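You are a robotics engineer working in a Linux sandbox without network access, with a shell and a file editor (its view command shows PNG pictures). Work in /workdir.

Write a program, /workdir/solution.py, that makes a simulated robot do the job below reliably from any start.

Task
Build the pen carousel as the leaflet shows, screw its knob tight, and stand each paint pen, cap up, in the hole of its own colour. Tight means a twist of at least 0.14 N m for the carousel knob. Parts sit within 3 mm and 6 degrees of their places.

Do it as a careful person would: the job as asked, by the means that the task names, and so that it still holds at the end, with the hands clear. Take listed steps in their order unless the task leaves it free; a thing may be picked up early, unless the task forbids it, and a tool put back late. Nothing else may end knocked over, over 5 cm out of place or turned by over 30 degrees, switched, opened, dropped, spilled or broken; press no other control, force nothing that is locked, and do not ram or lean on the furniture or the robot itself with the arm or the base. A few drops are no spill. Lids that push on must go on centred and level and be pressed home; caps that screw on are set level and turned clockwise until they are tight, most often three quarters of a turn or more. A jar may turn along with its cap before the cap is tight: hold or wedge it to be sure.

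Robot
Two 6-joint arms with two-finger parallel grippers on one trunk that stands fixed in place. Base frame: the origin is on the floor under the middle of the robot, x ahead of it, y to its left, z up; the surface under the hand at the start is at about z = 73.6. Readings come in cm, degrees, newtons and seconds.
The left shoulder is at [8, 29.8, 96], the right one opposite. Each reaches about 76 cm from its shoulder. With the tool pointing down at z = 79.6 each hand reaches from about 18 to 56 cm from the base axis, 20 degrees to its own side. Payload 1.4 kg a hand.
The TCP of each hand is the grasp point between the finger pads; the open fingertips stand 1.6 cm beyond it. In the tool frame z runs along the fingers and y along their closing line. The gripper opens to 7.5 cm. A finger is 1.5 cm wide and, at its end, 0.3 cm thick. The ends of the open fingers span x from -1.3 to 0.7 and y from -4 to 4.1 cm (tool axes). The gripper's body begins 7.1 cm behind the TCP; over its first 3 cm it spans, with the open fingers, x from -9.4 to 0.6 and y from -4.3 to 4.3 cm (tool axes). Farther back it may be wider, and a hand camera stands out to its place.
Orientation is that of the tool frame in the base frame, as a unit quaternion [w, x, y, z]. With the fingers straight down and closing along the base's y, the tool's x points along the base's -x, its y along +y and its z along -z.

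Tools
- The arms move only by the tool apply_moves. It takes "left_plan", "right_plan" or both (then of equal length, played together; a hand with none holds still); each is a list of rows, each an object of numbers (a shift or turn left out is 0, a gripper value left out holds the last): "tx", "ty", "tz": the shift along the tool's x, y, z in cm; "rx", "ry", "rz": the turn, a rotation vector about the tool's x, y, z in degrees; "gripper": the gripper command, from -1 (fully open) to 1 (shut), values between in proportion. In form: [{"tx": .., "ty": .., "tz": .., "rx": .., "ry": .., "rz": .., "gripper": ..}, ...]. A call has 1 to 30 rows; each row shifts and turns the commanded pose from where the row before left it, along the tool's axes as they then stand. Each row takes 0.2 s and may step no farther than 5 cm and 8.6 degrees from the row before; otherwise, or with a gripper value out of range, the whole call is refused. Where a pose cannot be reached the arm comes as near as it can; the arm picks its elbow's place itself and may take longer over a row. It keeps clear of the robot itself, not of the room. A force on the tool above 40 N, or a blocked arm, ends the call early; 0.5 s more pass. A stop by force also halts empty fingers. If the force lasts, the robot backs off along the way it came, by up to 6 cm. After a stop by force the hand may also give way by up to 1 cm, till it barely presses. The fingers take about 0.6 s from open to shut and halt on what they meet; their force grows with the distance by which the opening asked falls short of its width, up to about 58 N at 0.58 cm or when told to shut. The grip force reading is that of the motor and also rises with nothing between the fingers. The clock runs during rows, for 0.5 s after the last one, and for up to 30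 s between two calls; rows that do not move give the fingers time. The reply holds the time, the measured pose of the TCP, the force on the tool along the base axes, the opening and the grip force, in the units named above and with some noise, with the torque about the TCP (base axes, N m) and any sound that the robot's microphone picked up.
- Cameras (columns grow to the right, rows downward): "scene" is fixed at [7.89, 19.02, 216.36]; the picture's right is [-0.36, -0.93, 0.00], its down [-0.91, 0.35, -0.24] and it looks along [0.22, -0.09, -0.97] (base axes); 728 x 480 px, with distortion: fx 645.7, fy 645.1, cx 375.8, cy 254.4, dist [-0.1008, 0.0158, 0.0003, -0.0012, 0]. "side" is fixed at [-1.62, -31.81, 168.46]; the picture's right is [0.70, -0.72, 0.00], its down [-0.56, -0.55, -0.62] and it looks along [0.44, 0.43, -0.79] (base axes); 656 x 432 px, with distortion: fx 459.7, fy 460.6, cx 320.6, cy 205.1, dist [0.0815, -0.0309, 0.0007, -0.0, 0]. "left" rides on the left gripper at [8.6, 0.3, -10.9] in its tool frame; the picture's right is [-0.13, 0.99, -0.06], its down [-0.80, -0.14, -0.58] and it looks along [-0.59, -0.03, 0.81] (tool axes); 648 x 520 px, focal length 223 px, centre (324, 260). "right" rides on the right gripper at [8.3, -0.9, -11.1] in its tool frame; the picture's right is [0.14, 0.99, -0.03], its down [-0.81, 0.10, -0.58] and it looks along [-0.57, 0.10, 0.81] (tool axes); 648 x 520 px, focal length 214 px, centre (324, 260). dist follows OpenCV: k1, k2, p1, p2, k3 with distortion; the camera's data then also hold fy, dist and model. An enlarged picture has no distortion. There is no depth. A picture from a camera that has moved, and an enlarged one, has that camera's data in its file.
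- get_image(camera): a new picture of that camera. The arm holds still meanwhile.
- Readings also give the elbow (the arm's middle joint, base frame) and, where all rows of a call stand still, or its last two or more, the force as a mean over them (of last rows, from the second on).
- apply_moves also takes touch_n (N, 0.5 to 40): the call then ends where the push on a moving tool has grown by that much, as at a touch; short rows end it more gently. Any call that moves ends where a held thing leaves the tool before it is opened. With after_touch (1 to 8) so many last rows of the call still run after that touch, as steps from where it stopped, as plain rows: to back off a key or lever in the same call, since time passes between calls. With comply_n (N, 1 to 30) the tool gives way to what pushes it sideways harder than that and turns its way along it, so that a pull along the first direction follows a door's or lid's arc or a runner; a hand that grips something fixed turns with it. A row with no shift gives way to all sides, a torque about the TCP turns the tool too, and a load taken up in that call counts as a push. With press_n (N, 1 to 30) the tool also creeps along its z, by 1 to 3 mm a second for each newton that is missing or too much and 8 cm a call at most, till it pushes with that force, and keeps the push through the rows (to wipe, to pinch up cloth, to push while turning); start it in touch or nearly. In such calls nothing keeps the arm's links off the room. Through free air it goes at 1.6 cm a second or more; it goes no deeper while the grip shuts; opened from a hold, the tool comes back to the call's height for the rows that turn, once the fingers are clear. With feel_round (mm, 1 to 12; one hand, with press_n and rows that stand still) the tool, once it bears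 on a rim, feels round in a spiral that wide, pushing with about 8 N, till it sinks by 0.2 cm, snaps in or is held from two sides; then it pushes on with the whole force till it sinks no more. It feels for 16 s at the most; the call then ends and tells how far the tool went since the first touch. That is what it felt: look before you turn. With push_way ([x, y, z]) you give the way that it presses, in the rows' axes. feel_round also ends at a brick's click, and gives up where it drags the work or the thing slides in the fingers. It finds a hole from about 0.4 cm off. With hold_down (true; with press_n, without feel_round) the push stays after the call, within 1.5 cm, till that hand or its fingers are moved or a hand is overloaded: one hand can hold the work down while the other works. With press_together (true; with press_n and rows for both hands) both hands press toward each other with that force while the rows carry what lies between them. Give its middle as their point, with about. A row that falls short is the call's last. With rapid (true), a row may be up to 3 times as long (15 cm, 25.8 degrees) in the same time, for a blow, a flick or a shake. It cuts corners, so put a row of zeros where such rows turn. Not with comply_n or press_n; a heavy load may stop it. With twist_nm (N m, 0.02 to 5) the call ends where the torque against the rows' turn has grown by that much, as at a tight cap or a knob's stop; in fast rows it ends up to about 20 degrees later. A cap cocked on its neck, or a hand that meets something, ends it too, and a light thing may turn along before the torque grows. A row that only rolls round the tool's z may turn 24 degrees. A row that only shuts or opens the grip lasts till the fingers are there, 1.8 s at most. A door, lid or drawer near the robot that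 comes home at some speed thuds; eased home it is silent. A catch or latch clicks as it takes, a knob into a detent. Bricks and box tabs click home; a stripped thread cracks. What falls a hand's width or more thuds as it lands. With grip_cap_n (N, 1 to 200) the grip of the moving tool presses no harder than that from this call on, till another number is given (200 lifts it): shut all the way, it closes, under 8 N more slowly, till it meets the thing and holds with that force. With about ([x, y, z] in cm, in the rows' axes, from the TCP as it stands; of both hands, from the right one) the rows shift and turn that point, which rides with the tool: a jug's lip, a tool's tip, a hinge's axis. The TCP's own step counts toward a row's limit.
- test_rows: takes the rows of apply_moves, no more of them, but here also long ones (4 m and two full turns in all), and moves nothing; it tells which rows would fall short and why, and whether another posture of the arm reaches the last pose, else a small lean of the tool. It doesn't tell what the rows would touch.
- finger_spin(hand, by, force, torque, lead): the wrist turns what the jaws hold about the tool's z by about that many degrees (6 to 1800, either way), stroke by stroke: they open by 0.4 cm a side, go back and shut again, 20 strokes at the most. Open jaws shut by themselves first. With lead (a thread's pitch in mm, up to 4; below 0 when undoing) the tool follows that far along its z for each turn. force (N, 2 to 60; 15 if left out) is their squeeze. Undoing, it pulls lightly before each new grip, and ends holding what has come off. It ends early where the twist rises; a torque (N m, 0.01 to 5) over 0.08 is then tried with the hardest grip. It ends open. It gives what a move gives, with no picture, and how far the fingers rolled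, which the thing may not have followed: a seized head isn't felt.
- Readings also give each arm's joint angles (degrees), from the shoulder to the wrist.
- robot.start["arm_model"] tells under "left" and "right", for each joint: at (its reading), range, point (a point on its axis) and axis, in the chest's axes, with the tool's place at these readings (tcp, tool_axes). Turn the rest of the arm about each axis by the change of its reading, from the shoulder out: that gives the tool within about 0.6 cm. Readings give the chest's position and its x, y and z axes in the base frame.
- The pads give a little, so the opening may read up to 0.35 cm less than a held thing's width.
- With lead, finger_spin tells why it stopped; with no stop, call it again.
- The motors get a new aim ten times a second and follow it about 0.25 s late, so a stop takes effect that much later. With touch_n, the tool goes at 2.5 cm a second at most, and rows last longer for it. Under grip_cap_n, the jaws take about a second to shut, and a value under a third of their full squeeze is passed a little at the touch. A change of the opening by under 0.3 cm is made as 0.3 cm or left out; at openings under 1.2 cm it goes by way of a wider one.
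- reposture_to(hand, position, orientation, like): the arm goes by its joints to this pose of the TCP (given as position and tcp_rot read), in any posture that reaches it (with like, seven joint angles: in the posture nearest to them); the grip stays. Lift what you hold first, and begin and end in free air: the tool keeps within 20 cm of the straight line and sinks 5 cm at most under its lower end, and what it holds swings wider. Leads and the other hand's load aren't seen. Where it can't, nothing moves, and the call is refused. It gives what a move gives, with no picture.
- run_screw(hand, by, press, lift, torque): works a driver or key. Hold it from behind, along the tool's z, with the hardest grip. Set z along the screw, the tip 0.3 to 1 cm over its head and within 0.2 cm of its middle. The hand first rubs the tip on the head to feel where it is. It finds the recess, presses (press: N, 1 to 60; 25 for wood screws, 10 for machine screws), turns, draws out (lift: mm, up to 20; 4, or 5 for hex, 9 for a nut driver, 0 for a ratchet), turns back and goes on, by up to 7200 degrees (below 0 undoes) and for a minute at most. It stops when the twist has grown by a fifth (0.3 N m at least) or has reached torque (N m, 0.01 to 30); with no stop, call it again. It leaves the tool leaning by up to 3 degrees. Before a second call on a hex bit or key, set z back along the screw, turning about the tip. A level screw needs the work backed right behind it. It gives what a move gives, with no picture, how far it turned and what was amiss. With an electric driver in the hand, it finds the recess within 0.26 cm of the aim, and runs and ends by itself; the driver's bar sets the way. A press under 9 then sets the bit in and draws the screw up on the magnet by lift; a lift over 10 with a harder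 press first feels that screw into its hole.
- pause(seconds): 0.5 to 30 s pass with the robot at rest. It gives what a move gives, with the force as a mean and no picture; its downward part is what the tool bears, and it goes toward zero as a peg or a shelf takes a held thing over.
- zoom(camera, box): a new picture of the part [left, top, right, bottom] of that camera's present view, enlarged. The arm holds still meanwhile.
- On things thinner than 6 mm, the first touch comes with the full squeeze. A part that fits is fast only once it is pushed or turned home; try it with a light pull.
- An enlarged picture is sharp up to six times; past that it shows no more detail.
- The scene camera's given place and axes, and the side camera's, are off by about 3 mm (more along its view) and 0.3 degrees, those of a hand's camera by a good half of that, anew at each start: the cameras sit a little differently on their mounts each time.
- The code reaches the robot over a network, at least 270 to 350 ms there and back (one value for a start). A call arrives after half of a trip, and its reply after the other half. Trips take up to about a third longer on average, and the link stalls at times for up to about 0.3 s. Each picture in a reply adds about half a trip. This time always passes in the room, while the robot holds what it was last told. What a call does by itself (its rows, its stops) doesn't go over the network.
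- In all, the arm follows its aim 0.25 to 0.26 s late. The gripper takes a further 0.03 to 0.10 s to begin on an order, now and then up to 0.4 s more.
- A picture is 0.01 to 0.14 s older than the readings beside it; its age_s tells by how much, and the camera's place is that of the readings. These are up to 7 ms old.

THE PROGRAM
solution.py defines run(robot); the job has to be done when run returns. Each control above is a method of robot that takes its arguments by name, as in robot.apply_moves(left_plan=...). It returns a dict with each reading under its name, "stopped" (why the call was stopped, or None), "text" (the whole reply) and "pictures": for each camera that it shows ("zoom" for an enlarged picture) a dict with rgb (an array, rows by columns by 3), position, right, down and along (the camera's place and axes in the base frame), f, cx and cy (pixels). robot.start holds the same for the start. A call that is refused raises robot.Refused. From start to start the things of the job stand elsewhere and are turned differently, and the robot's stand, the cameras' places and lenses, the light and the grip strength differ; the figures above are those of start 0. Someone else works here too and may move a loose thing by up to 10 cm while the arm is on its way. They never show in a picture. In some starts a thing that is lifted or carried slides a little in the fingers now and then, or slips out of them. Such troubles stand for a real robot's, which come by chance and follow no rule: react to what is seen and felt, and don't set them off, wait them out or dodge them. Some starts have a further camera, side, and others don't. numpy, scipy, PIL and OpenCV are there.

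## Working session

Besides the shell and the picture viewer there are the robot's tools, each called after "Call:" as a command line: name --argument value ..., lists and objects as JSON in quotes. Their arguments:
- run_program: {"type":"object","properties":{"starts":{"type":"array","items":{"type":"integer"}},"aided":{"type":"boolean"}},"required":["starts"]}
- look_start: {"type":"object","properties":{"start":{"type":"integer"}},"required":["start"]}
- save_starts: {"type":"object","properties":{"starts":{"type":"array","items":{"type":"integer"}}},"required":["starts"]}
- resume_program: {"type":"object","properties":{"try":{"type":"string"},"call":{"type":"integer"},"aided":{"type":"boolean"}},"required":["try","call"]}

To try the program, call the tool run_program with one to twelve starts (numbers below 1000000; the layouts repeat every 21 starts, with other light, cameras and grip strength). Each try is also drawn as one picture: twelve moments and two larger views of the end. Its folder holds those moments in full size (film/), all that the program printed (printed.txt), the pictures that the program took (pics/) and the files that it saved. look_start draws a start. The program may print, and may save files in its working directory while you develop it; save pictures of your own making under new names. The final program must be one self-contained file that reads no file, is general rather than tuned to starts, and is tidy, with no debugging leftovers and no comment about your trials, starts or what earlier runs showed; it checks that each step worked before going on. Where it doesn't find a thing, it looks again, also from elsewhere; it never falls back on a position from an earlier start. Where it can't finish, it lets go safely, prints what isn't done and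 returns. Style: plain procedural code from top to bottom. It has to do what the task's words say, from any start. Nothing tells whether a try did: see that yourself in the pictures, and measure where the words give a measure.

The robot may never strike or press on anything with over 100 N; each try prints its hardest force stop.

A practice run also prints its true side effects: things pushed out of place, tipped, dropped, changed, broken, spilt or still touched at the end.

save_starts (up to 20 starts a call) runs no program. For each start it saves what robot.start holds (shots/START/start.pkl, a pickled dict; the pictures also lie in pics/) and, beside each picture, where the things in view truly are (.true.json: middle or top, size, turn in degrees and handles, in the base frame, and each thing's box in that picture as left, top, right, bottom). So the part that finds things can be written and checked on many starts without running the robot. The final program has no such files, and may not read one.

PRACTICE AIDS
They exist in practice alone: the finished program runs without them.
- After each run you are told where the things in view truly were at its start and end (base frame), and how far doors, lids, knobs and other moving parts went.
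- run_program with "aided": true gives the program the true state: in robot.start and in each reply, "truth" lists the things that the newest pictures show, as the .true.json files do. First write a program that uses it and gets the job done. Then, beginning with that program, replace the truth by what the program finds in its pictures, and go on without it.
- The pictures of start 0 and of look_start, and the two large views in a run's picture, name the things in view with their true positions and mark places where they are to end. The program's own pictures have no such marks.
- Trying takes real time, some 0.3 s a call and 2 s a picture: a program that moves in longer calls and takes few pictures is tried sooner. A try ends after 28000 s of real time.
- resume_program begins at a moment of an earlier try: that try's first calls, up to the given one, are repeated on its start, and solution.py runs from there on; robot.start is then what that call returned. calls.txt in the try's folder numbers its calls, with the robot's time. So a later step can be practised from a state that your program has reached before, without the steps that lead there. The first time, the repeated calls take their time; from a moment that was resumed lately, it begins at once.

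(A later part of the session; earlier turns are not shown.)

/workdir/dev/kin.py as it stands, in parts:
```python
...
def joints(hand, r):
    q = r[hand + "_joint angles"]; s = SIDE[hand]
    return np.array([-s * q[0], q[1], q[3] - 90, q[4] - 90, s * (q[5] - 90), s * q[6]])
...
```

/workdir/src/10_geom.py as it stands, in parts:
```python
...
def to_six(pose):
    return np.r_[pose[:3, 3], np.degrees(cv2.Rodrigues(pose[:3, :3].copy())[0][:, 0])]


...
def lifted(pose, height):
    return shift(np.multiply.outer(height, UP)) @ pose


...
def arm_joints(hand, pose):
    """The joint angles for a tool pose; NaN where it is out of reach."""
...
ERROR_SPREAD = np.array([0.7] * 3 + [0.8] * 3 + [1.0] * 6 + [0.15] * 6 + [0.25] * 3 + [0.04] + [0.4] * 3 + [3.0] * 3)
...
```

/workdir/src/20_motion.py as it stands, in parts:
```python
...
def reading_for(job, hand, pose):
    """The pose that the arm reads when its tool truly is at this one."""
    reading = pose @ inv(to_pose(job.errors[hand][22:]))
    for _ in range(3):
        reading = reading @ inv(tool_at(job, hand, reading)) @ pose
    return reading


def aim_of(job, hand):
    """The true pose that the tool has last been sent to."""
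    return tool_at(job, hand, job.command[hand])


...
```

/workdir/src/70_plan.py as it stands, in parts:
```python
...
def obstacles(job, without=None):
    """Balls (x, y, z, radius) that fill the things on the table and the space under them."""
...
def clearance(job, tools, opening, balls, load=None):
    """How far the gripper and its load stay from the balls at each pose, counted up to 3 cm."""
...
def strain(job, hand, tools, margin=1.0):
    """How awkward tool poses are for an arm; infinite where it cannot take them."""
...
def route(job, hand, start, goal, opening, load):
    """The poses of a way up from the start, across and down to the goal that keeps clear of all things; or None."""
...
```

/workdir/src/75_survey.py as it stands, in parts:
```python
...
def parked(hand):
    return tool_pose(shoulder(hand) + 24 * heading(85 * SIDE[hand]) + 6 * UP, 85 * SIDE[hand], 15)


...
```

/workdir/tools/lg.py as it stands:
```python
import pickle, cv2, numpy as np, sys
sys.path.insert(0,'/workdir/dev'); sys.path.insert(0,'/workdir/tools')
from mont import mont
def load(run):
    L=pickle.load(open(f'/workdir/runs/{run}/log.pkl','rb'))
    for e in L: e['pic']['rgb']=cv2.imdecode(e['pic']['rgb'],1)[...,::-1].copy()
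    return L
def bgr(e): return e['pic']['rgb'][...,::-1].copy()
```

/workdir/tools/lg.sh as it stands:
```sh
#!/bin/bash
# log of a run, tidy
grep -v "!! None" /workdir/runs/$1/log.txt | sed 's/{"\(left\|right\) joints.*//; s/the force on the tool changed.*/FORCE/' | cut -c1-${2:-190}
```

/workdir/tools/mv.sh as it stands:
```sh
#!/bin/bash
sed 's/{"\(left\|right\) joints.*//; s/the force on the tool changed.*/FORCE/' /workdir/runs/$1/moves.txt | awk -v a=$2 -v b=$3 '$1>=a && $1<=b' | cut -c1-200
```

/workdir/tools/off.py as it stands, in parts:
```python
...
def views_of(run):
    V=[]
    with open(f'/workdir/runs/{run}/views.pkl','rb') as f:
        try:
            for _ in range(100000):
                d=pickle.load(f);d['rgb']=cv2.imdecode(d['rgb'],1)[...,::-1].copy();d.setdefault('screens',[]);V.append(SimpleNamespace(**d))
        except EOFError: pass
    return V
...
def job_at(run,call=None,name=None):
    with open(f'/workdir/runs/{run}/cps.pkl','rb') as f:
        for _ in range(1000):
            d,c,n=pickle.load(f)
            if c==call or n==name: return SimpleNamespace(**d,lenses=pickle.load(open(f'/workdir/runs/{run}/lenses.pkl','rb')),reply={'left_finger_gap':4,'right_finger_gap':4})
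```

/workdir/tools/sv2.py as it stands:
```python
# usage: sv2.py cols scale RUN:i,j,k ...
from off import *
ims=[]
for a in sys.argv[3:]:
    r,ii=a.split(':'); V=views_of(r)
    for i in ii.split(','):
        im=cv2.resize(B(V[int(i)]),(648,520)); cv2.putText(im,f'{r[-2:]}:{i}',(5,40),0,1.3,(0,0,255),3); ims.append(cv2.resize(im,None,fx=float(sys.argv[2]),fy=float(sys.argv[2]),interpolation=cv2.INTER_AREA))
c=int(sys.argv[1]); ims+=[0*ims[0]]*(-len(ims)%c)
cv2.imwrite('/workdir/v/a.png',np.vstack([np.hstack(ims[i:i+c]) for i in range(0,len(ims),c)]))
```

```bash
cd /workdir && tools/lg.sh 024_start67 240 | grep -n "" | sed -n '1,75p' | cut -c1-240; tools/mv.sh 024_start67 280 300 | cut -c1-240
```

```text
1:[66 v37] bundle miss 0.3 997
2:[66 v37] survey True (array([52.04,  9.94, 73.82,  0.11,  0.62,  0.6 ]), np.float64(0.935), array([13.3, 38.8, 19. , 38.8]), [])
3:[66 v37] BRING thrust bearing home_sites
4:[66 v37]  plan ('right', 50, 0.1, 3.0, 'base', array([52.06,  9.94, 75.32]))
5:[72 v39]   sighted thrust bearing r [0.73 0.74] moved [ 0.04  0.03 -0.1 ] [ 0.    0.53 -0.  ] truth d[-0.36  0.27 -0.38] tilt 0
6:[79 v40]   GRIP [0.6  0.64 0.6  0.62] [8.3 9.2 9.4 7.8] moved [ 0.18 -0.2   0.02] [-1.19  3.68 -1.92] gap 2.69 truth d[ 0.01  0.15 -0.55] tilt 1
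7:[81 v41]   grip [0.58 0.42 0.58 0.27] [21.7 13.5 21.2  7.5] moved [-0.07  0.48  0.  ] [-1.84 -1.1  -0.29] gap 2.69 truth d[ 0.03  0.42 -0.53] tilt 3
8:[88 v41]   lowered 4 [0.43 0.21 0.12]
9:[91 v42]   sighted thrust bearing r [0.8] moved [ 0.09  0.03 -0.03] [ 0.04 -0.2   0.  ] truth d[-0.34  0.27 -0.44] tilt 0
10:[91 v42] done thrust bearing tries 1 cpu 31.19 wall 414.35 MB 269
11:[91 v42] BRING pen tray home_sites
12:[91 v42]  plan ('left', 50, 0.1, 3.0, 'base', array([52.07,  9.94, 76.25]))
13:[99 v44]   sighted pen tray l [0.75 0.69] moved [-0.1   0.12  0.13] [ 0.09 -0.4  -0.  ] truth d[-0.54  0.41 -0.27] tilt 0
14:[105 v44]   !! stopped in row 4 (left hand): the held thing left the tool; the commanded pose is now the measured one {'stopped in row 4 (left hand)': 'the held thing left the tool; the commanded pose is now the measured one'}
15:[105 v44]   NO TRAVEL
16:[119 v54]  SEARCH pen tray False (array([53.58, 25.9 , 74.15]), array([0.02, 0.  , 1.  ]), 'truth d[-0.5   0.2  -0.12] tilt 0')
17:[119 v54]  plan ('left', 50, 0.1, 3.0, 'base', array([52.07,  9.94, 76.25]))
18:[124 v56]   sighted pen tray l [0.74 0.75] moved [-0.05  0.1  -0.12] [ 0.35 -0.89  0.  ] truth d[-0.55  0.3  -0.24] tilt 0
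19:[131 v57]   grip [0.63 0.63 0.63 0.63] [32.7 32.2 32.8 32.2] moved [ 0.01 -0.06  0.23] [-1.59 -0.24 -1.39] gap 2.55 truth d[-0.21  0.37 -0.37] tilt 1
20:[133 v58]   grip [0.63 0.63 0.63 0.63] [64.5 64.9 63.8 64.5] moved [ 0.  0. -0.] [1.45 0.02 1.23] gap 2.55 truth d[-0.29  0.34 -0.34] tilt 1
21:[138 v58]   lowered 4 [-0.05  0.07 -0.02]
22:[141 v59]   sighted pen tray l [0.76] moved [-0.14  0.01  0.2 ] [ 0.03 -0.45 -0.  ] truth d[-0.46  0.25 -0.22] tilt 0
23:[141 v59] done pen tray tries 3 cpu 35.62 wall 540.59 MB 269
24:[141 v59] BRING short spacer home_sites
25:[141 v59]  plan ('left', 35, 0.0, 3.0, 'base', array([52.09,  9.93, 78.31]))
26:[145 v61]   sighted short spacer l [0.81 0.84] moved [-0.18 -0.02  0.21] [-0.21 -1.21  0.  ] truth d[-0.47  0.23 -0.22] tilt 0
27:[152 v62]   grip [0.73 0.74 0.69 0.73] [9.  9.  8.8 8.4] moved [-0.   -0.06  0.26] [-0.97  1.63 -1.54] gap 1.73 truth d[-0.14  0.19 -0.45] tilt 1
28:[154 v63]   grip [0.73 0.74 0.72 0.73] [18.1 18.1 18.7 16.8] moved [-0.01  0.01  0.  ] [-0.73  0.01 -0.57] gap 1.73 truth d[-0.17  0.34 -0.41] tilt 0
29:[160 v63]   lowered 4 [-0.    0.12 -0.22]
30:[163 v64]   sighted short spacer l [0.83] moved [-0.07  0.05  0.08] [-0.36 -1.31  0.01] truth d[-0.37  0.28 -0.36] tilt 0
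31:[163 v64] done short spacer tries 1 cpu 37.15 wall 605.03 MB 269
32:[163 v64] BRING colour wheel home_sites
33:[163 v64]  plan ('left', 35, 0.0, 2.6, 'base', array([52.11,  9.93, 79.8 ]))
34:[167 v66]   sighted colour wheel l [0.69 0.69] moved [-0.02 -0.05  0.25] [-0.22  0.07 -0.04] truth d[-0.25  0.14 -0.33] tilt 0
35:[175 v67]   GRIP [0.16 0.21 0.33 0.72] [ 33.3  35.9  57.6 117.3] moved [ 0.14 -0.04  0.19] [ -2.31 -10.02  -3.55] gap 2.48 truth d[-0.15  0.29 -0.22] tilt 10
36:[177 v68]   grip [0.71 0.71 0.71 0.71] [113.7 115.  115.1 114.5] moved [0.01 0.01 0.02] [-0.07 -0.07 -0.04] gap 2.48 truth d[-0.08  0.27 -0.26] tilt 0
37:[179 v69]   grip [0.72 0.71 0.71 0.71] [229.8 227.7 229.9 229.4] moved [-0.    0.   -0.01] [0.01 0.05 0.  ] gap 2.48 truth d[-0.07  0.35 -0.26] tilt 0
38:[185 v69]   !! stopped in row 8 (left hand): FORCE
39:[185 v69]   lowered 4 [0.14 0.02 0.13]
40:[188 v70]   sighted colour wheel l [0.75] moved [ 0.07 -0.05  0.16] [-0.08 -0.04  0.  ] truth d[-0.3   0.27 -0.22] tilt 0
41:[188 v70] done colour wheel tries 1 cpu 40.13 wall 690.86 MB 269
42:[188 v70] BRING long spacer home_sites
43:[188 v70]  plan ('left', 35, 0.0, 3.0, 'base', array([52.14,  9.92, 82.42]))
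44:[192 v72]   sighted long spacer l [0.8  0.85] moved [0.02 0.13 0.1 ] [-0.94 -0.23 -0.  ] truth d[-0.29  0.44 -0.23] tilt 0
45:[199 v73]   grip [0.74 0.74 0.73 0.74] [ 9.6  9.8 10.5  9.9] moved [ 0.08 -0.04  0.19] [-1.08  1.84 -1.06] gap 1.77 truth d[-0.23  0.21 -0.45] tilt 1
46:[201 v74]   grip [0.73 0.72 0.73 0.73] [19.9 19.  18.8 18.5] moved [ 0.  0. -0.] [-0.85 -0.07 -0.98] gap 1.77 truth d[-0.19  0.21 -0.42] tilt 0
47:[208 v74]   lowered 3 [0.12 0.14 0.06]
48:[211 v75]   sighted long spacer l [0.81] moved [ 0.01  0.07 -0.06] [-0.89 -0.62  0.  ] truth d[-0.24  0.29 -0.42] tilt 0
49:[211 v75] done long spacer tries 1 cpu 41.49 wall 744.41 MB 269
50:[211 v75] BRING nib dish home_sites
51:[211 v75]  plan ('left', 40, 0.0, 1.1, 'base', array([52.16,  9.92, 84.85]))
52:[215 v77]   sighted nib dish l [0.88 0.91] moved [-0.11  0.02  0.21] [0.54 0.21 0.01] truth d[-0.46  0.28 -0.13] tilt 0
53:[222 v78]   grip [0.83 0.83 0.83 0.83] [26.3 25.8 25.2 26. ] moved [-0.1   0.01  0.09] [0.77 0.01 0.64] gap 4.93 truth d[-0.07  0.44 -0.36] tilt 0
54:[224 v79]   grip [0.83 0.84 0.83 0.83] [48.7 49.8 52.2 49.8] moved [-0.  0.  0.] [1.4  0.01 1.68] gap 4.93 truth d[-0.22  0.2  -0.42] tilt 0
55:[228 v79]   lowered 3 [ 0.04 -0.05  0.05]
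56:[231 v80]   sighted nib dish l [0.86] moved [-0.03 -0.02 -0.04] [ 0.04 -0.24 -0.  ] truth d[-0.25  0.2  -0.44] tilt 0
57:[231 v80] done nib dish tries 1 cpu 42.78 wall 797.85 MB 269
58:[231 v80] BRING brass collar home_sites
59:[231 v80]  plan ('left', 30, 0.0, 3.0, 'base', array([52.18,  9.92, 86.35]))
60:[235 v82]   sighted brass collar l [0.81 0.81] moved [-0.11  0.08  0.08] [-0.29 -0.31  0.  ] truth d[-0.44  0.29 -0.25] tilt 0
61:[242 v83]   grip [0.67 0.7  0.67 0.69] [7.9 8.7 8.2 8.5] moved [ 0.13 -0.12 -0.01] [0.99 1.64 0.5 ] gap 1.56 truth d[-0.1   0.05 -0.53] tilt 1
62:[244 v84]   grip [0.69 0.7  0.71 0.7 ] [16.9 15.6 17.2 14.9] moved [0.   0.   0.01] [-0.79 -0.48 -0.84] gap 1.56 truth d[-0.02  0.18 -0.5 ] tilt 0
63:[248 v84]   lowered 2 [ 0.19 -0.03  0.15]
64:[251 v85]   sighted brass collar l [0.76] moved [ 0.01 -0.05 -0.09] [-0.97 -1.59  0.01] truth d[-0.21  0.17 -0.47] tilt 0
65:[251 v85] done brass collar tries 1 cpu 43.83 wall 846.12 MB 269
66:[251 v85] BRING knob home_sites
67:[251 v85]  plan ('left', 35, 0.0, 3.0, 'base', array([52.2 ,  9.91, 87.94]))
68:[255 v87]   sighted knob l [0.53 0.57] moved [0.01 0.08 0.15] [0.44 0.97 0.01] 
69:[263 v88]   grip [0.64 0.63 0.63 0.64] [11.5 11.6 12.1 11. ] moved [ 0.2  -0.01  0.22] [ 0.12 -0.52  0.71] gap 2.72 
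70:[265 v89]   grip [0.63 0.64 0.63 0.63] [22.1 21.4 21.  21.3] moved [-0.  0. -0.] [0.91 0.13 1.15] gap 2.72 
71:[268 v89]   lowered 1 [0.03 0.02 0.09]
72:[274 v90]   sighted knob l [0.49] moved [ 0.89 -0.6  -0.02] [-0.26  0.06  0.02] 
73:[274 v90]  plan ('left', 30, 0.0, 1.0, 'base', array([52.2 ,  9.91, 87.94]))
74:[278 v92]   sighted knob l [0.52 0.5 ] moved [-0.81  0.51 -0.05] [ 0.08 -0.43  0.01] 
75:[287 v93]   GRIP [0.46 0.46 0.48 0.52] [ 9.2  9.1 10.3 10.4] moved [ 0.13 -0.04  0.26] [-0.05 -4.33  1.14] gap 2.69 
280 l 4 {'touch_n': 6} [52.06, 8.83, 92.86] lag [-0.03  0.02 -0.15] F [0.1, 0.4, -0.1] M [0.03, -0.01, 0.01] gap 4.11 0.0 [ 0.02 -0.02  0.87]  
281 l 2 {'touch_n': 6} [52.04, 8.79, 92.33] lag [-0.03  0.09 -0.32] F [0.8, 0.1, -0.7] M [0.0, -0.01, -0.01] gap 4.11 0.1 [-0.01 -0.06  0.34]  
282 l 1 {'touch_n': 6} [52.03, 8.89, 92.05] lag [-0.03  0.03 -0.31] F [-0.9, -0.2, 0.5] M [0.01, 0.03, 0.04] gap 4.11 0.1 [-0.02  0.06  0.07]  
283 l 2 {'grip_cap_n': 20} [51.94, 8.83, 91.71] lag [0.06 0.09 0.03] F [-0.01, 0.09, 0.13] M [-0.03, -0.03, -0.01] gap 2.69 16.3   
284 l 6  [49.81, 9.77, 91.9] lag [ 2.12 -0.78  3.86] F [1.3, -0.2, -9.3] M [-0.03, 0.02, -0.04] gap 2.69 16.4   
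285 l 6  [51.22, 9.19, 93.74] lag [ 0.66 -0.26  1.38] F [1.17, -0.28, -9.49] M [0.01, 0.02, -0.01] gap 2.69 16.4   
286 l 5  [51.56, 9.12, 94.72] lag [ 0.29 -0.23  0.4 ] F [0.91, -0.42, -10.06] M [-0.02, 0.05, 0.04] gap 2.69 16.3   
288 l 2 {'touch_n': 6} [52.16, 8.81, 94.22] lag [-0.17  0.13 -0.59] F [-0.8, -0.4, -10.4] M [0.02, -0.05, 0.0] gap 2.69 15.9   
290 l 3 {'touch_n': 6} [52.12, 9.2, 92.66] lag [-0.36 -0.18 -0.34] F [-3.5, 1.2, -10.0] M [0.03, -0.03, -0.01] gap 2.65 16.1 [0.09 0.15 0.22]  
291 l 1 {'touch_n': 6} [52.02, 8.86, 92.57] lag [-0.32  0.04 -0.43] F [-1.1, 0.7, -10.2] M [0.0, -0.02, -0.04] gap 2.65 16.1 [-0.   -0.18  0.12]  
292 l 3 {'touch_n': 5} [52.11, 8.75, 92.05] lag [-0.41  0.14 -0.72] F [-2.0, 1.3, -9.8] M [0.03, 0.01, 0.0] gap 2.65 16.2 [ 0.18 -0.13  0.28]  
293 l 1 {'touch_n': 5} [52.11, 8.76, 92.0] lag [-0.41  0.13 -0.95] F [0.6, -0.4, -5.8] M [0.14, 0.11, 0.0] gap 2.65 16.3 [ 0.17 -0.13  0.22]  
294 l 4  [52.4, 8.59, 92.04] lag [-0.69  0.3  -1.89] F [1.5, -1.4, -3.6] M [0.22, 0.09, 0.0] gap 2.65 16.2   
295 l 17  [53.82, 9.02, 91.74] lag [-1.41  0.79 -2.06] F [2.6, -0.7, -9.1] M [-0.04, 0.12, -0.02] gap 2.65 15.9   
296 l 1  [53.84, 9.04, 91.69] lag [-0.02 -0.02  0.05] F [-1.73, -0.12, -8.24] M [-0.02, 0.07, 0.01] gap 2.65 16.9   
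297 l 2  [54.4, 8.86, 93.09] lag [-0.58  0.16 -1.35] F [-0.09, -0.12, -2.7] M [-0.02, 0.01, 0.05] gap 3.57 0.2   
298 l 1  [55.19, 8.69, 96.32] lag [-1.4   0.36 -3.25] F [0.6, 0.1, 1.1] M [0.03, -0.01, 0.02] gap 3.57 0.0   
```

```bash
cd /workdir && cat tools/off.py | head -80; cat tools/t52.py; ls runs/024_start67
```

```text
import sys,glob,time,pickle; sys.path.insert(0,'/workdir/tools')
import numpy as np
from lg import load,mont
np.set_printoptions(precision=2, suppress=True, linewidth=200)
for _f in sorted(glob.glob('/workdir/src/[0-8]*.py')): exec(compile(open(_f).read(),_f,'exec'))
from scipy.spatial.transform import Rotation
def rpose(h,r):
    q=r[h+'_tcp_rot'];P=shift(r[h+'_position']);P[:3,:3]=Rotation.from_quat(list(q[1:])+[q[0]]).as_matrix();return P
def survey_data(i,calibrated=True):
    L=load(f'S{i}');job=SimpleNamespace(mount={'scene':camera_pose(L[0]['pic'])},z=75.,scale=1.)
    for h in SIDE:
        M=[inv(rpose(h,e['read']))@camera_pose(e['pic']) for e in L if e['cam']==h and e['tag']=='cal']
        job.mount[h]=M[0]@to_pose(np.mean([to_six(inv(M[0])@m) for m in M],0))
    V=[];last={'left':75,'right':-75};play={}
    for e in L[1:]:
        c=e['pic'];v=SimpleNamespace(camera=e['cam'],rgb=c['rgb'],pose=camera_pose(c),f=c['f'],centre=np.array([c['cx'],c['cy']])-.5,tag=e['tag'],hands=[],screens=[])
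        if v.camera in SIDE:
            h=v.camera;v.joints=arm_joints(h,v.pose@inv(job.mount[h]))
            if e['tag']=='cal': play[h]=np.sign(v.joints[0]-last[h]);last[h]=v.joints[0]
            v.play=play[h]
        V.append(v)
    T={t['name']:t for t in L[0]['truth']}
    if calibrated:
        u=pickle.load(open(f'/workdir/runs/S{i}/cal.pkl','rb'))
        for v,p in zip(V,view_poses(job,V,u)):
            v.pose=p
            if v.camera in SIDE: v.hands=[(p@inv(job.mount[v.camera]),7.5)]
        job.errors=dict(zip(SIDE,u[:-6].reshape(2,-1)))
    return job,V,T
def views_of(run):
    V=[]
    with open(f'/workdir/runs/{run}/views.pkl','rb') as f:
        try:
            for _ in range(100000):
                d=pickle.load(f);d['rgb']=cv2.imdecode(d['rgb'],1)[...,::-1].copy();d.setdefault('screens',[]);V.append(SimpleNamespace(**d))
        except EOFError: pass
    return V
def B(v): return v.rgb[...,::-1].copy()
def rectify(v,P,a,b,ra,rb,k=40,off=(0,0,0),gamma=0.6):
    A,Bb=np.meshgrid(np.arange(ra[0],ra[1],1/k),np.arange(rb[0],rb[1],1/k))
    pts=np.zeros(A.shape+(3,))+off;pts[...,a]=A;pts[...,b]=Bb
    im=np.uint8(255*(sample(B(v),project(v,apply(P,pts)))/255.)**gamma)
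    for x in range(ra[0],ra[1]):
        cv2.putText(im,str(x),(int((x-ra[0])*k),10),0,.4,(0,0,255),1)
        for y in range(rb[0],rb[1]): cv2.circle(im,(int((x-ra[0])*k),int((y-rb[0])*k)),3 if x==y==0 else 1,(0,0,255),-1)
    for y in range(rb[0],rb[1]): cv2.putText(im,str(y),(0,int((y-rb[0])*k)+4),0,.4,(0,0,255),1)
    return im
def draw(v,shape,pose,scale=1.,im=None,off=0,col=(0,0,255),screens=()):
    im=B(v) if im is None else im
    p,n=outline(shape,sized(pose,scale),altered(v,screens=list(screens) or v.screens))
    for u in project(v,apply(sized(pose,scale),p))+off: cv2.circle(im,(int(u[0]*16),int(u[1]*16)),18,col,-1,cv2.LINE_AA,4)
    return im
def tri(obs):
    A=np.zeros((3,3));b=np.zeros(3)
    for v,u in obs:
        w=rays(v,u);M=np.eye(3)-np.outer(w,w);A+=M;b+=M@v.pose[:3,3]
    p=np.linalg.solve(A,b);return p,np.array([norm(project(v,p)-u) for v,u in obs])
def in_tool(view, tool):
    w = SimpleNamespace(**vars(view)); w.pose = inv(tool) @ view.pose; w.hands = [(inv(tool) @ t, g) for t, g in view.hands]; return w
def job_at(run,call=None,name=None):
    with open(f'/workdir/runs/{run}/cps.pkl','rb') as f:
        for _ in range(1000):
            d,c,n=pickle.load(f)
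            if c==call or n==name: return SimpleNamespace(**d,lenses=pickle.load(open(f'/workdir/runs/{run}/lenses.pkl','rb')),reply={'left_finger_gap':4,'right_finger_gap':4})
from off import *
from t11 import lean_of
for r,c,n in [('65',514,'knob'),('70',116,'short spacer'),('76',117,'short spacer'),('80',None,'short spacer'),('64',None,'short spacer'),('69',None,'short spacer'),('65',67,'thrust bearing')]:
    job=job_at('023_start'+r,name=n);job.setbacks=0;m,s=plan_move(job,n,home_sites(job,n));print(r,n,m.hand,lean_of(m.grip),round(m.cost,1),round(m.room,1),'yaw',round(bearing_of(-m.tool[:3,0])),'mat',round(bearing_of(job.base[:3,0])),'off',off_mat(job,job.poses[n][:3,3]).round(2),s.holder)
calls.txt
cps.pkl
film
film.png
hang.txt
lenses.pkl
log.txt
moves.txt
pics
printed.txt
solution.py
views.pkl
```

```bash
cd /workdir && tools/mv.sh 024_start67 262 280 | cut -c1-200; tools/lg.sh 024_start67 240 | sed -n '75,84p'; cd tools; export OPENBLAS_NUM_THREADS=1; python sv2.py 4 0.6 024_start67:88,89,90,91,92,93,94,95
```

```text
262 l 18  [51.87, 8.95, 94.85] lag [-0.03  0.02  0.4 ] F [0.67, -0.16, -0.26] M [0.02, -0.01, 0.0] gap 2.72 15.8   
264 l 2 {'touch_n': 6} [51.79, 9.02, 94.04] lag [-0.    0.08 -0.15] F [0.3, -0.1, 0.2] M [-0.03, 0.01, 0.01] gap 2.72 16.4   
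266 l 3 {'touch_n': 6} [51.7, 9.13, 93.03] lag [ 0.01  0.07 -0.14] F [1.6, -1.3, 0.6] M [0.01, 0.04, 0.01] gap 2.72 16.3 [-0.01  0.01  0.3 ]  
267 l 1 {'touch_n': 6} [51.7, 9.11, 92.82] lag [ 0.02  0.08 -0.17] F [-1.2, 0.7, -0.1] M [0.01, 0.01, 0.04] gap 2.72 15.8 [-0.01 -0.01  0.09]  
268 l 2 {'touch_n': 5} [51.73, 9.1, 92.14] lag [-0.    0.08 -0.27] F [0.8, 0.8, 1.5] M [-0.02, 0.02, 0.04] gap 2.72 16.1 [0.03 0.01 0.09]  
269 l 4  [51.75, 8.99, 91.86] lag [-0.02  0.19 -0.89] F [-3.2, 0.9, 4.9] M [0.15, 0.03, 0.01] gap 2.72 16.0   
270 l 17  [52.97, 9.57, 91.23] lag [-0.3   0.36 -0.95] F [-2.2, -0.5, 0.6] M [0.03, 0.31, 0.05] gap 2.72 16.9   
271 l 2  [53.07, 9.55, 91.35] lag [-0.41  0.38 -0.21] F [2.1, -1.0, -1.4] M [-0.07, -0.16, 0.05] gap 2.72 16.7   
272 l 2  [52.83, 9.7, 91.19] lag [-0.17  0.23 -0.05] F [0.68, -0.26, 0.18] M [-0.02, -0.02, 0.02] gap 3.6 0.1   
273 l 2  [52.51, 9.8, 94.75] lag [ 0.07  0.18 -0.27] F [3.0, -0.4, 1.3] M [0.05, 0.01, -0.04] gap 3.6 0.1   
275 l 18  [52.75, 8.58, 100.2] lag [-0.02 -0.03  0.37] F [1.73, -0.74, 0.54] M [0.0, 0.0, -0.02] gap 4.11 0.1   
277 l 4  [52.84, 8.42, 94.97] lag [-0.06 -0.09  0.38] F [2.7, -0.1, 0.7] M [-0.02, 0.01, 0.01] gap 4.11 0.2   
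279 l 2 {'touch_n': 6} [51.97, 8.84, 94.08] lag [ 0.01 -0.02  0.32] F [1.6, -0.9, 0.5] M [0.03, 0.0, 0.01] gap 4.11 0.0   
280 l 4 {'touch_n': 6} [52.06, 8.83, 92.86] lag [-0.03  0.02 -0.15] F [0.1, 0.4, -0.1] M [0.03, -0.01, 0.01] gap 4.11 0.0 [ 0.02 -0.02  0.87]  
[287 v93]   GRIP [0.46 0.46 0.48 0.52] [ 9.2  9.1 10.3 10.4] moved [ 0.13 -0.04  0.26] [-0.05 -4.33  1.14] gap 2.69 
[289 v94]   grip [0.57 0.57 0.55 0.58] [19.9 19.9 20.4 19.3] moved [-0.08  0.    0.04] [ 1.36  0.38 -0.34] gap 2.69 
[293 v94]   lowered 2 [ 0.16 -0.17  0.22]
[299 v95]   sighted knob l [0.45] moved [ 1.82 -0.78  0.03] [ 1.66 -0.48  0.02] 
[299 v95]  plan ('left', 35, 0.0, 1.5, 'base', array([52.2 ,  9.91, 87.94]))
[299 v95]   NO TRAVEL
[299 v95]   NO TRAVEL
[299 v95]   NO PICK gap 3.57
[299 v95]  plan ('left', 20, 0.1, 1.3, 'base', array([52.2 ,  9.91, 87.94]))
[299 v95]   NO TRAVEL
```

View /workdir/v/a.png

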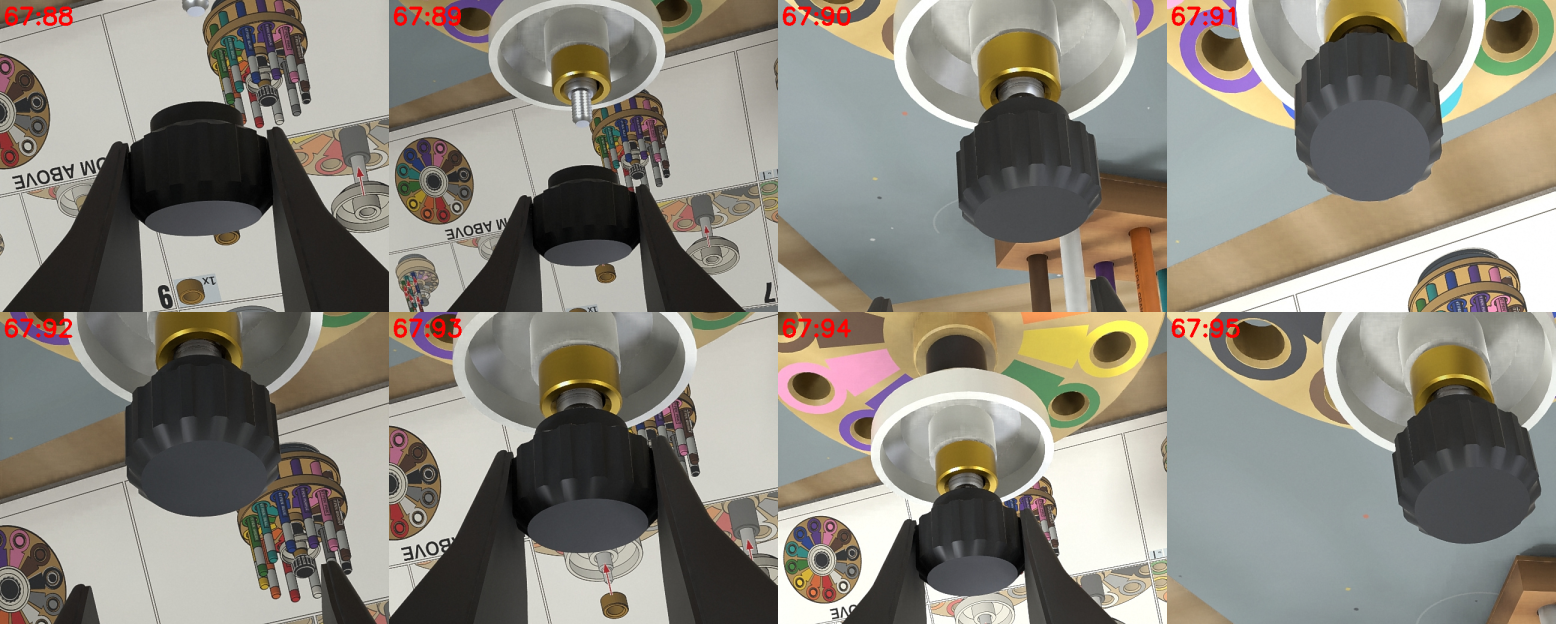

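```bash
cd /workdir && cat dev/common.py; grep -n "^28[3-6]\|^29[4-8]" runs/024_start67/calls.txt | cut -c1-400
```

```text
# ---- dev helpers
import pickle, time, faulthandler, resource, os, traceback
np.set_printoptions(precision=2, suppress=True, linewidth=200)
try: resource.setrlimit(resource.RLIMIT_CPU, (2500, 2520))
except ValueError: pass
_fh = open('hang.txt', 'w')
def watchdog(seconds): faulthandler.dump_traceback_later(seconds, exit=True, file=_fh)
watchdog(9000)
DEV = SimpleNamespace(calls=0, views=0, truth={}, t0=time.time(), job=None, aim=None)
def log(*a):
    with open('log.txt', 'a') as f: print(f'[{DEV.calls} v{DEV.views - 1}]', *[round(float(x), 2) if isinstance(x, (float, np.floating)) else x for x in a], file=f)
class Proxy:
    def __init__(s, robot): s.r = robot; s.start = robot.start; s.Refused = robot.Refused
    def __getattr__(s, name):
        def call(**kw):
            r = getattr(s.r, name)(**kw); DEV.calls += 1
            for t in r.get('truth') or []: DEV.truth[t['name'].replace(' paint', '')] = dict(t, at=DEV.calls)
            if 'left_position' in r:
                with open('moves.txt', 'a') as f:
                    for h in SIDE:
                        if h + '_plan' in kw or kw.get('hand') == h:
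                            more = {k: v for k, v in r.items() if not k.startswith(('left_', 'right_', 'chest')) and k not in ('t', 'text', 'pictures', 'stopped', 'truth') and 'joints allow' not in k}
                            print(DEV.calls, h[0], len(kw.get(h + '_plan', [])), {k: v for k, v in kw.items() if 'plan' not in k} or '', r[h + '_position'], 'lag', (DEV.job.command[h] - read_pose(r, h))[:3, 3], 'F', r.get(h + '_mean force', r[h + '_force']), 'M', r[h + '_wrist_torque'], 'gap', r[h + '_finger_gap'], r[h + '_gripper_force'], ('miss', apply(tool_at(DEV.job, h, read_pose(r, h)), DEV.aim[1]) - apply(*DEV.aim))[1] if DEV.aim else '', r['stopped'] or '', more or '', file=f)
                            if r['stopped'] or more: log('  !!', r['stopped'], more)
            return r
        return call
_take_view = take_view
def take_view(job, camera, box=None):
    view = _take_view(job, camera, box)
    d = dict(vars(view)); d['rgb'] = cv2.imencode('.jpg', view.rgb[..., ::-1], [cv2.IMWRITE_JPEG_QUALITY, 97, cv2.IMWRITE_JPEG_SAMPLING_FACTOR, cv2.IMWRITE_JPEG_SAMPLING_FACTOR_444])[1]; d['tag'] = DEV.calls; d['truth'] = dict(DEV.truth)
    with open('views.pkl', 'ab') as f: pickle.dump(d, f)
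    view.index = DEV.views; DEV.views += 1
    return view
def checkpoint(job, name):
    with open('cps.pkl', 'ab') as f: pickle.dump(({k: v for k, v in vars(job).items() if k not in ('robot', 'lenses', 'reply')}, DEV.calls, name), f)
def restore(robot, run, call):
    job = SimpleNamespace(robot=Proxy(robot), lenses=pickle.load(open(f'/workdir/runs/{run}/lenses.pkl', 'rb')), reply=robot.start); DEV.job = job
    pickle.dump(job.lenses, open('lenses.pkl', 'wb'))
    with open(f'/workdir/runs/{run}/cps.pkl', 'rb') as f:
        for _ in range(1000):
            d, DEV.calls, name = pickle.load(f)
            if DEV.calls == call: vars(job).update(d); return job
def vs_truth(name, pose):
    t = DEV.truth.get(name)
    return f"truth d{middle_of(DEV.job, name, pose) - t['centre']} tilt {t['tilt']}" if t and t['at'] == DEV.calls else ''
def spy(after=None, before=None):
    def deco(name):
        f = globals()[name]
        def g(*a, **k):
            pre = before(*a, **k) if before else None
            r = f(*a, **k)
            if after: after(r, pre, *a, **k)
            return r
        globals()[name] = g
    return deco
def _lean(g): return round(np.degrees(np.arctan2(-g[0, 2], -g[2, 2])))
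def _new(job, pre, robot): job.robot = Proxy(robot); DEV.job = job; pickle.dump(job.lenses, open('lenses.pkl', 'wb'))
spy(_new)('new_job')
DEV.fits = []
spy(lambda r, pre, *a, **k: DEV.fits.append(r))('locate')
spy(lambda r, pre, *a: log('bundle miss', r[1], len(a[2])))('adjust_bundle')
spy(lambda r, pre, job: (checkpoint(job, 'survey'), log('survey', r, r and (to_six(job.base), round(job.scale, 3), job.mat_edges, [n for n in [*SEATS, *PENS] if n not in job.poses]))))('survey')
spy(lambda r, pre, job, n, f: log('done' if r else 'FAILED', n, 'tries', job.setbacks, 'cpu', time.process_time(), 'wall', time.time() - DEV.t0, 'MB', resource.getrusage(0).ru_maxrss // 1000),
    lambda job, n, f: (checkpoint(job, n), log('BRING', n, f.__name__)))('bring')
spy(lambda r, pre, job, n, goals: log(' plan', r[0] and (r[0].hand, _lean(r[0].grip), round(float(r[0].cost), 1), round(float(r[0].room), 1), r[1].holder, r[1].pose[:3, 3])))('plan_move')
spy(lambda r, pre, job, n, guesses, views, spread: log('  sighted' if r is not None else '  UNSEEN', n, views[-1].camera[0], DEV.fits[-1].found, 'moved', middle_of(job, n, DEV.fits[-1].pose) - middle_of(job, n, guesses[0]), to_six(inv(guesses[0]) @ DEV.fits[-1].pose)[3:], vs_truth(n, DEV.fits[-1].pose)))('sighted')
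spy(lambda r, pre, job, load, view: log('  grip' if load.grip is DEV.fits[-4].pose else '  GRIP', np.array([f.found[0] for f in DEV.fits[-4:]]), np.array([round(f.length, 1) for f in DEV.fits[-4:]]), 'moved', (tool_now(job, load.hand) @ (load.grip - pre))[:3, 3], to_six(load.grip @ inv(pre))[3:], 'gap', gap(job, load.hand), vs_truth(load.name, tool_now(job, load.hand) @ load.grip)), lambda job, load, *a: load.grip)('measure_grip')
spy(lambda r, pre, job, load, tool: log('  lowered' if r else '  STUCK', DEV.calls - pre, -foot_miss(job, load, tool)), lambda *a: DEV.calls)('lower')
spy(lambda r, pre, job, hand, tool: r or log('  BLOCKED', (tool_now(job, hand) - tool)[:3, 3]))('reach_down')
spy(lambda r, pre, *a, **k: r or log('  NO TRAVEL'))('travel')
spy(lambda r, pre, job, hold: r or log('  NO PICK gap', gap(job, hold.hand)))('pick_up')
spy(lambda r, pre, job, n, thorough: log(' SEARCH', n, thorough, n in job.poses and (job.poses[n][:3, 3], job.poses[n][:3, 2], vs_truth(n, job.poses[n]))), lambda job, n, t: checkpoint(job, 'search'))('search')
spy(lambda r, pre, job, hand, stroke, force: log('  final twist', r, force))('final_twist')
spy(lambda r, pre, job: log('tightened', r, DEV.calls - pre[1]), lambda job: (checkpoint(job, 'tighten'), DEV.calls))('tighten')
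spy(lambda r, pre, job: log('  wheel turned', None if r is None else to_six(r)[5]))('follow_wheel')
spy(lambda r, pre, job: (checkpoint(job, 'end'), log('END', r)))('do_job')
def _aim(a): DEV.aim = a
spy(lambda *a, **k: _aim(None), lambda job, hand, pose, within, point=(0, 0, 0): _aim((pose, point)))('sink_to')
spy(lambda *a, **k: _aim(None), lambda job, load, tool: _aim((tool, load.grip[:3, 3])))('lower')
spy(lambda *a, **k: _aim(None), lambda job, load, tool: _aim((tool, load.grip[:3, 3])))('ease_in')
spy(lambda r, pre, job, load, tool: log('  eased' if r else '  MISSED', DEV.calls - pre, -foot_miss(job, load, tool)), lambda *a: DEV.calls)('ease_in')
import fcntl, ctypes
_lock = open('/tmp/heavy%d.lock' % (os.getpid() % 2), 'w')
def _unlock(*a, **k): ctypes.CDLL('libc.so.6').malloc_trim(0); fcntl.flock(_lock, fcntl.LOCK_UN)
for _n in ('calibrate', 'measure_base', 'find_pens', 'find_parts', 'find_pen', 'plan_move'): spy(_unlock, lambda *a, **k: fcntl.flock(_lock, fcntl.LOCK_EX))(_n)
283:283 546.6 s apply_moves
284:284 549.0 s apply_moves
285:285 551.1 s apply_moves
286:286 553.5 s apply_moves
294:294 567.1 s apply_moves
295:295 571.4 s apply_moves
296:296 573.0 s apply_moves
297:297 574.5 s apply_moves
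298:298 575.6 s apply_moves
```

```bash
cd /workdir && grep -rhoa "[^\"']*joints allow[^\"']*" runs/*/printed.txt runs/*/moves.txt runs/*/log.txt 2>/dev/null | cut -c1-300 | sort | uniq -c | sort -rn | head -5; grep -rha "!!" runs/02[0-4]*/log.txt | sed 's/^\[[^]]*\]//; s/row [0-9]*/row N/g' | cut -c1-260 | sort | uniq -c | sort -rn | head -20; ls dev tools
```

```text
    652 right joints allow a turn about the tool
    245 left joints allow a turn about the tool
     54    !! None {'heard': 'thud'}
     24    !! stopped in row N (right hand): the force on the tool changed by as much as was asked; the commanded pose now lies on the row's line, as far along as the tool got {'stopped in row N (right hand)': "the force on the tool changed by as much as was asked; th
     24    !! stopped in row N (left hand): the force on the tool changed by as much as was asked; the commanded pose now lies on the row's line, as far along as the tool got {'stopped in row N (left hand)': "the force on the tool changed by as much as was asked; the 
     17    !! stopped in row N (left hand): the torque grew by the amount asked; the commanded pose is now the measured one {'stopped in row N (left hand)': 'the torque grew by the amount asked; the commanded pose is now the measured one'}
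      3    !! stopped in row N (right hand): the torque grew by the amount asked; the commanded pose is now the measured one {'stopped in row N (right hand)': 'the torque grew by the amount asked; the commanded pose is now the measured one'}
      3    !! stopped in row N (right hand): the held thing left the tool; the commanded pose is now the measured one {'stopped in row N (right hand)': 'the held thing left the tool; the commanded pose is now the measured one'}
      3    !! stopped in row N (left hand): the held thing left the tool; the commanded pose is now the measured one {'stopped in row N (left hand)': 'the held thing left the tool; the commanded pose is now the measured one'}
      2    !! stopped in row N (right hand): the held thing left the tool; the commanded pose is now the measured one {'heard': 'thud', 'stopped in row N (right hand)': 'the held thing left the tool; the commanded pose is now the measured one'}
      1    !! None {'right hand out of reach, approached as far as the arm can': 'row N (row N: the arm is stretched; short by 0.5 cm and 1.0 degrees)'}
      1    !! None {'heard': 'thud, thud'}
dev:
aid.py
build_023.py
common.py
d1.py
e1.py
e2.py
e3.py
e4.py
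e5.py
e6.py
e7.py
e8.py
e9.py
f1.py
kin.py
last.py

tools:
a.txt
b.txt
ba.py
big.pkl
body.pkl
body.py
body2.py
body3.py
dims.py
dims2.py
ed.py
ev.sh
fitkin.py
fr.py
jobs.pkl
lg.py
lg.sh
mk.sh
mock.py
mont.py
mv.sh
off.py
pens.pkl
plans.py
sv.py
sv2.py
t1.py
t10.py
t11.py
t12.py
t13.py
t14.py
t2.py
t20.py
t21.py
t22.py
t23.py
t24.py
t25.py
t26.py
t3.py
t30.py
t31.py
t32.py
t33.py
t34.py
t35.py
t36.py
t37.py
t38.py
t39.py
t4.py
t40.py
t41.py
t41b.py
t42.py
t43.py
t44.py
t45.py
t46.py
t47.py
t5.py
t50.py
t51.py
t52.py
t6.py
t7.py
t8.py
t9.py
t_cal.py
tips.py
v1.py
```

```bash
cd /workdir/tools && export OPENBLAS_NUM_THREADS=1 && cat > t60.py <<'E'
from off import *
job=job_at('024_start67',name='end');job.reply={'left_finger_gap':3.57,'right_finger_gap':7}
h='left';s=aim_of(job,h);print(to_six(s),job.joints[h],arm_joints(h,job.command[h]),arm_joints(h,reading_for(job,h,s)))
print('strain',strain(job,h,s[None],0.2), [strain(job,h,lifted(s,z)[None],0.3) for z in (0,.3,1,2)])
balls=obstacles(job);print('clear',clearance(job,s[None],3.57,balls))
print(route(job,h,s,parked(h),3.57,None))
V=views_of('024_start67')
for i in (89,90,91,92,95): print(i,V[i].joints)
print(job.errors[h]/ERROR_SPREAD)
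print(np.array([v.joints for v in V[:37] if v.camera==h]))
E
python t60.py
```

```text
[ 55.2    9.38  94.66 118.79  98.47 -22.14] [-19.05  48.89 -48.76 -19.71 -28.16 -75.73] [-19.07  48.86 -48.84 -19.67 -28.08 -75.63] [nan nan nan nan nan nan]
strain [inf] [array([inf]), array([inf]), array([inf]), array([inf])]
clear [2.09]
None
89 [-24.31  25.35  -0.75 -65.09   0.91   7.13]
90 [-16.    49.54 -46.09 -13.74 -37.08 -79.26]
91 [-23.84  33.15 -29.13 -38.89  -1.06   5.26]
92 [-24.    32.53 -16.14 -51.33  -1.01   5.35]
95 [-19.05  48.89 -48.76 -19.71 -28.16 -75.73]
[ 3.    0.13 -0.23  0.59 -0.2  -0.35 -0.43 -0.29  1.45  4.16  1.37 -0.34  0.17 -0.37 -1.06  0.12 -1.43 -0.84 -0.37  0.34  0.25 -0.04  0.33  0.41 -0.07 -0.04  0.06  0.59]
[[ 20.21   3.82   9.59 -23.67   0.01   0.  ]
 [ 12.3   11.04  -3.56 -38.    18.69  29.18]
 [  9.92  14.21   5.96 -56.86 -18.6  -23.45]
 [ -1.98   2.72   4.33 -22.56 -13.16 -39.76]
 [ -2.     2.75   4.33 -22.57 -13.15 -39.75]
 [ -8.52  22.88 -12.75 -35.31   4.27   9.35]
 [-19.25   4.63  11.36 -20.85   2.15  22.5 ]
 [-18.85  -5.85  17.39 -56.15  -8.96  -8.91]
 [-26.44  27.34 -14.65 -42.2   21.36  33.77]
 [-34.16  17.43  -3.4  -34.35   0.21   0.22]
 [-34.15  17.45  -3.39 -34.33   0.2    0.22]
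 [-19.57  15.14   0.56 -54.87 -24.57 -27.15]
 [-18.38 -13.3   30.94 -39.95  27.58  49.19]
 [  9.69  14.27  -0.49 -28.87  -3.68 -14.34]]
```

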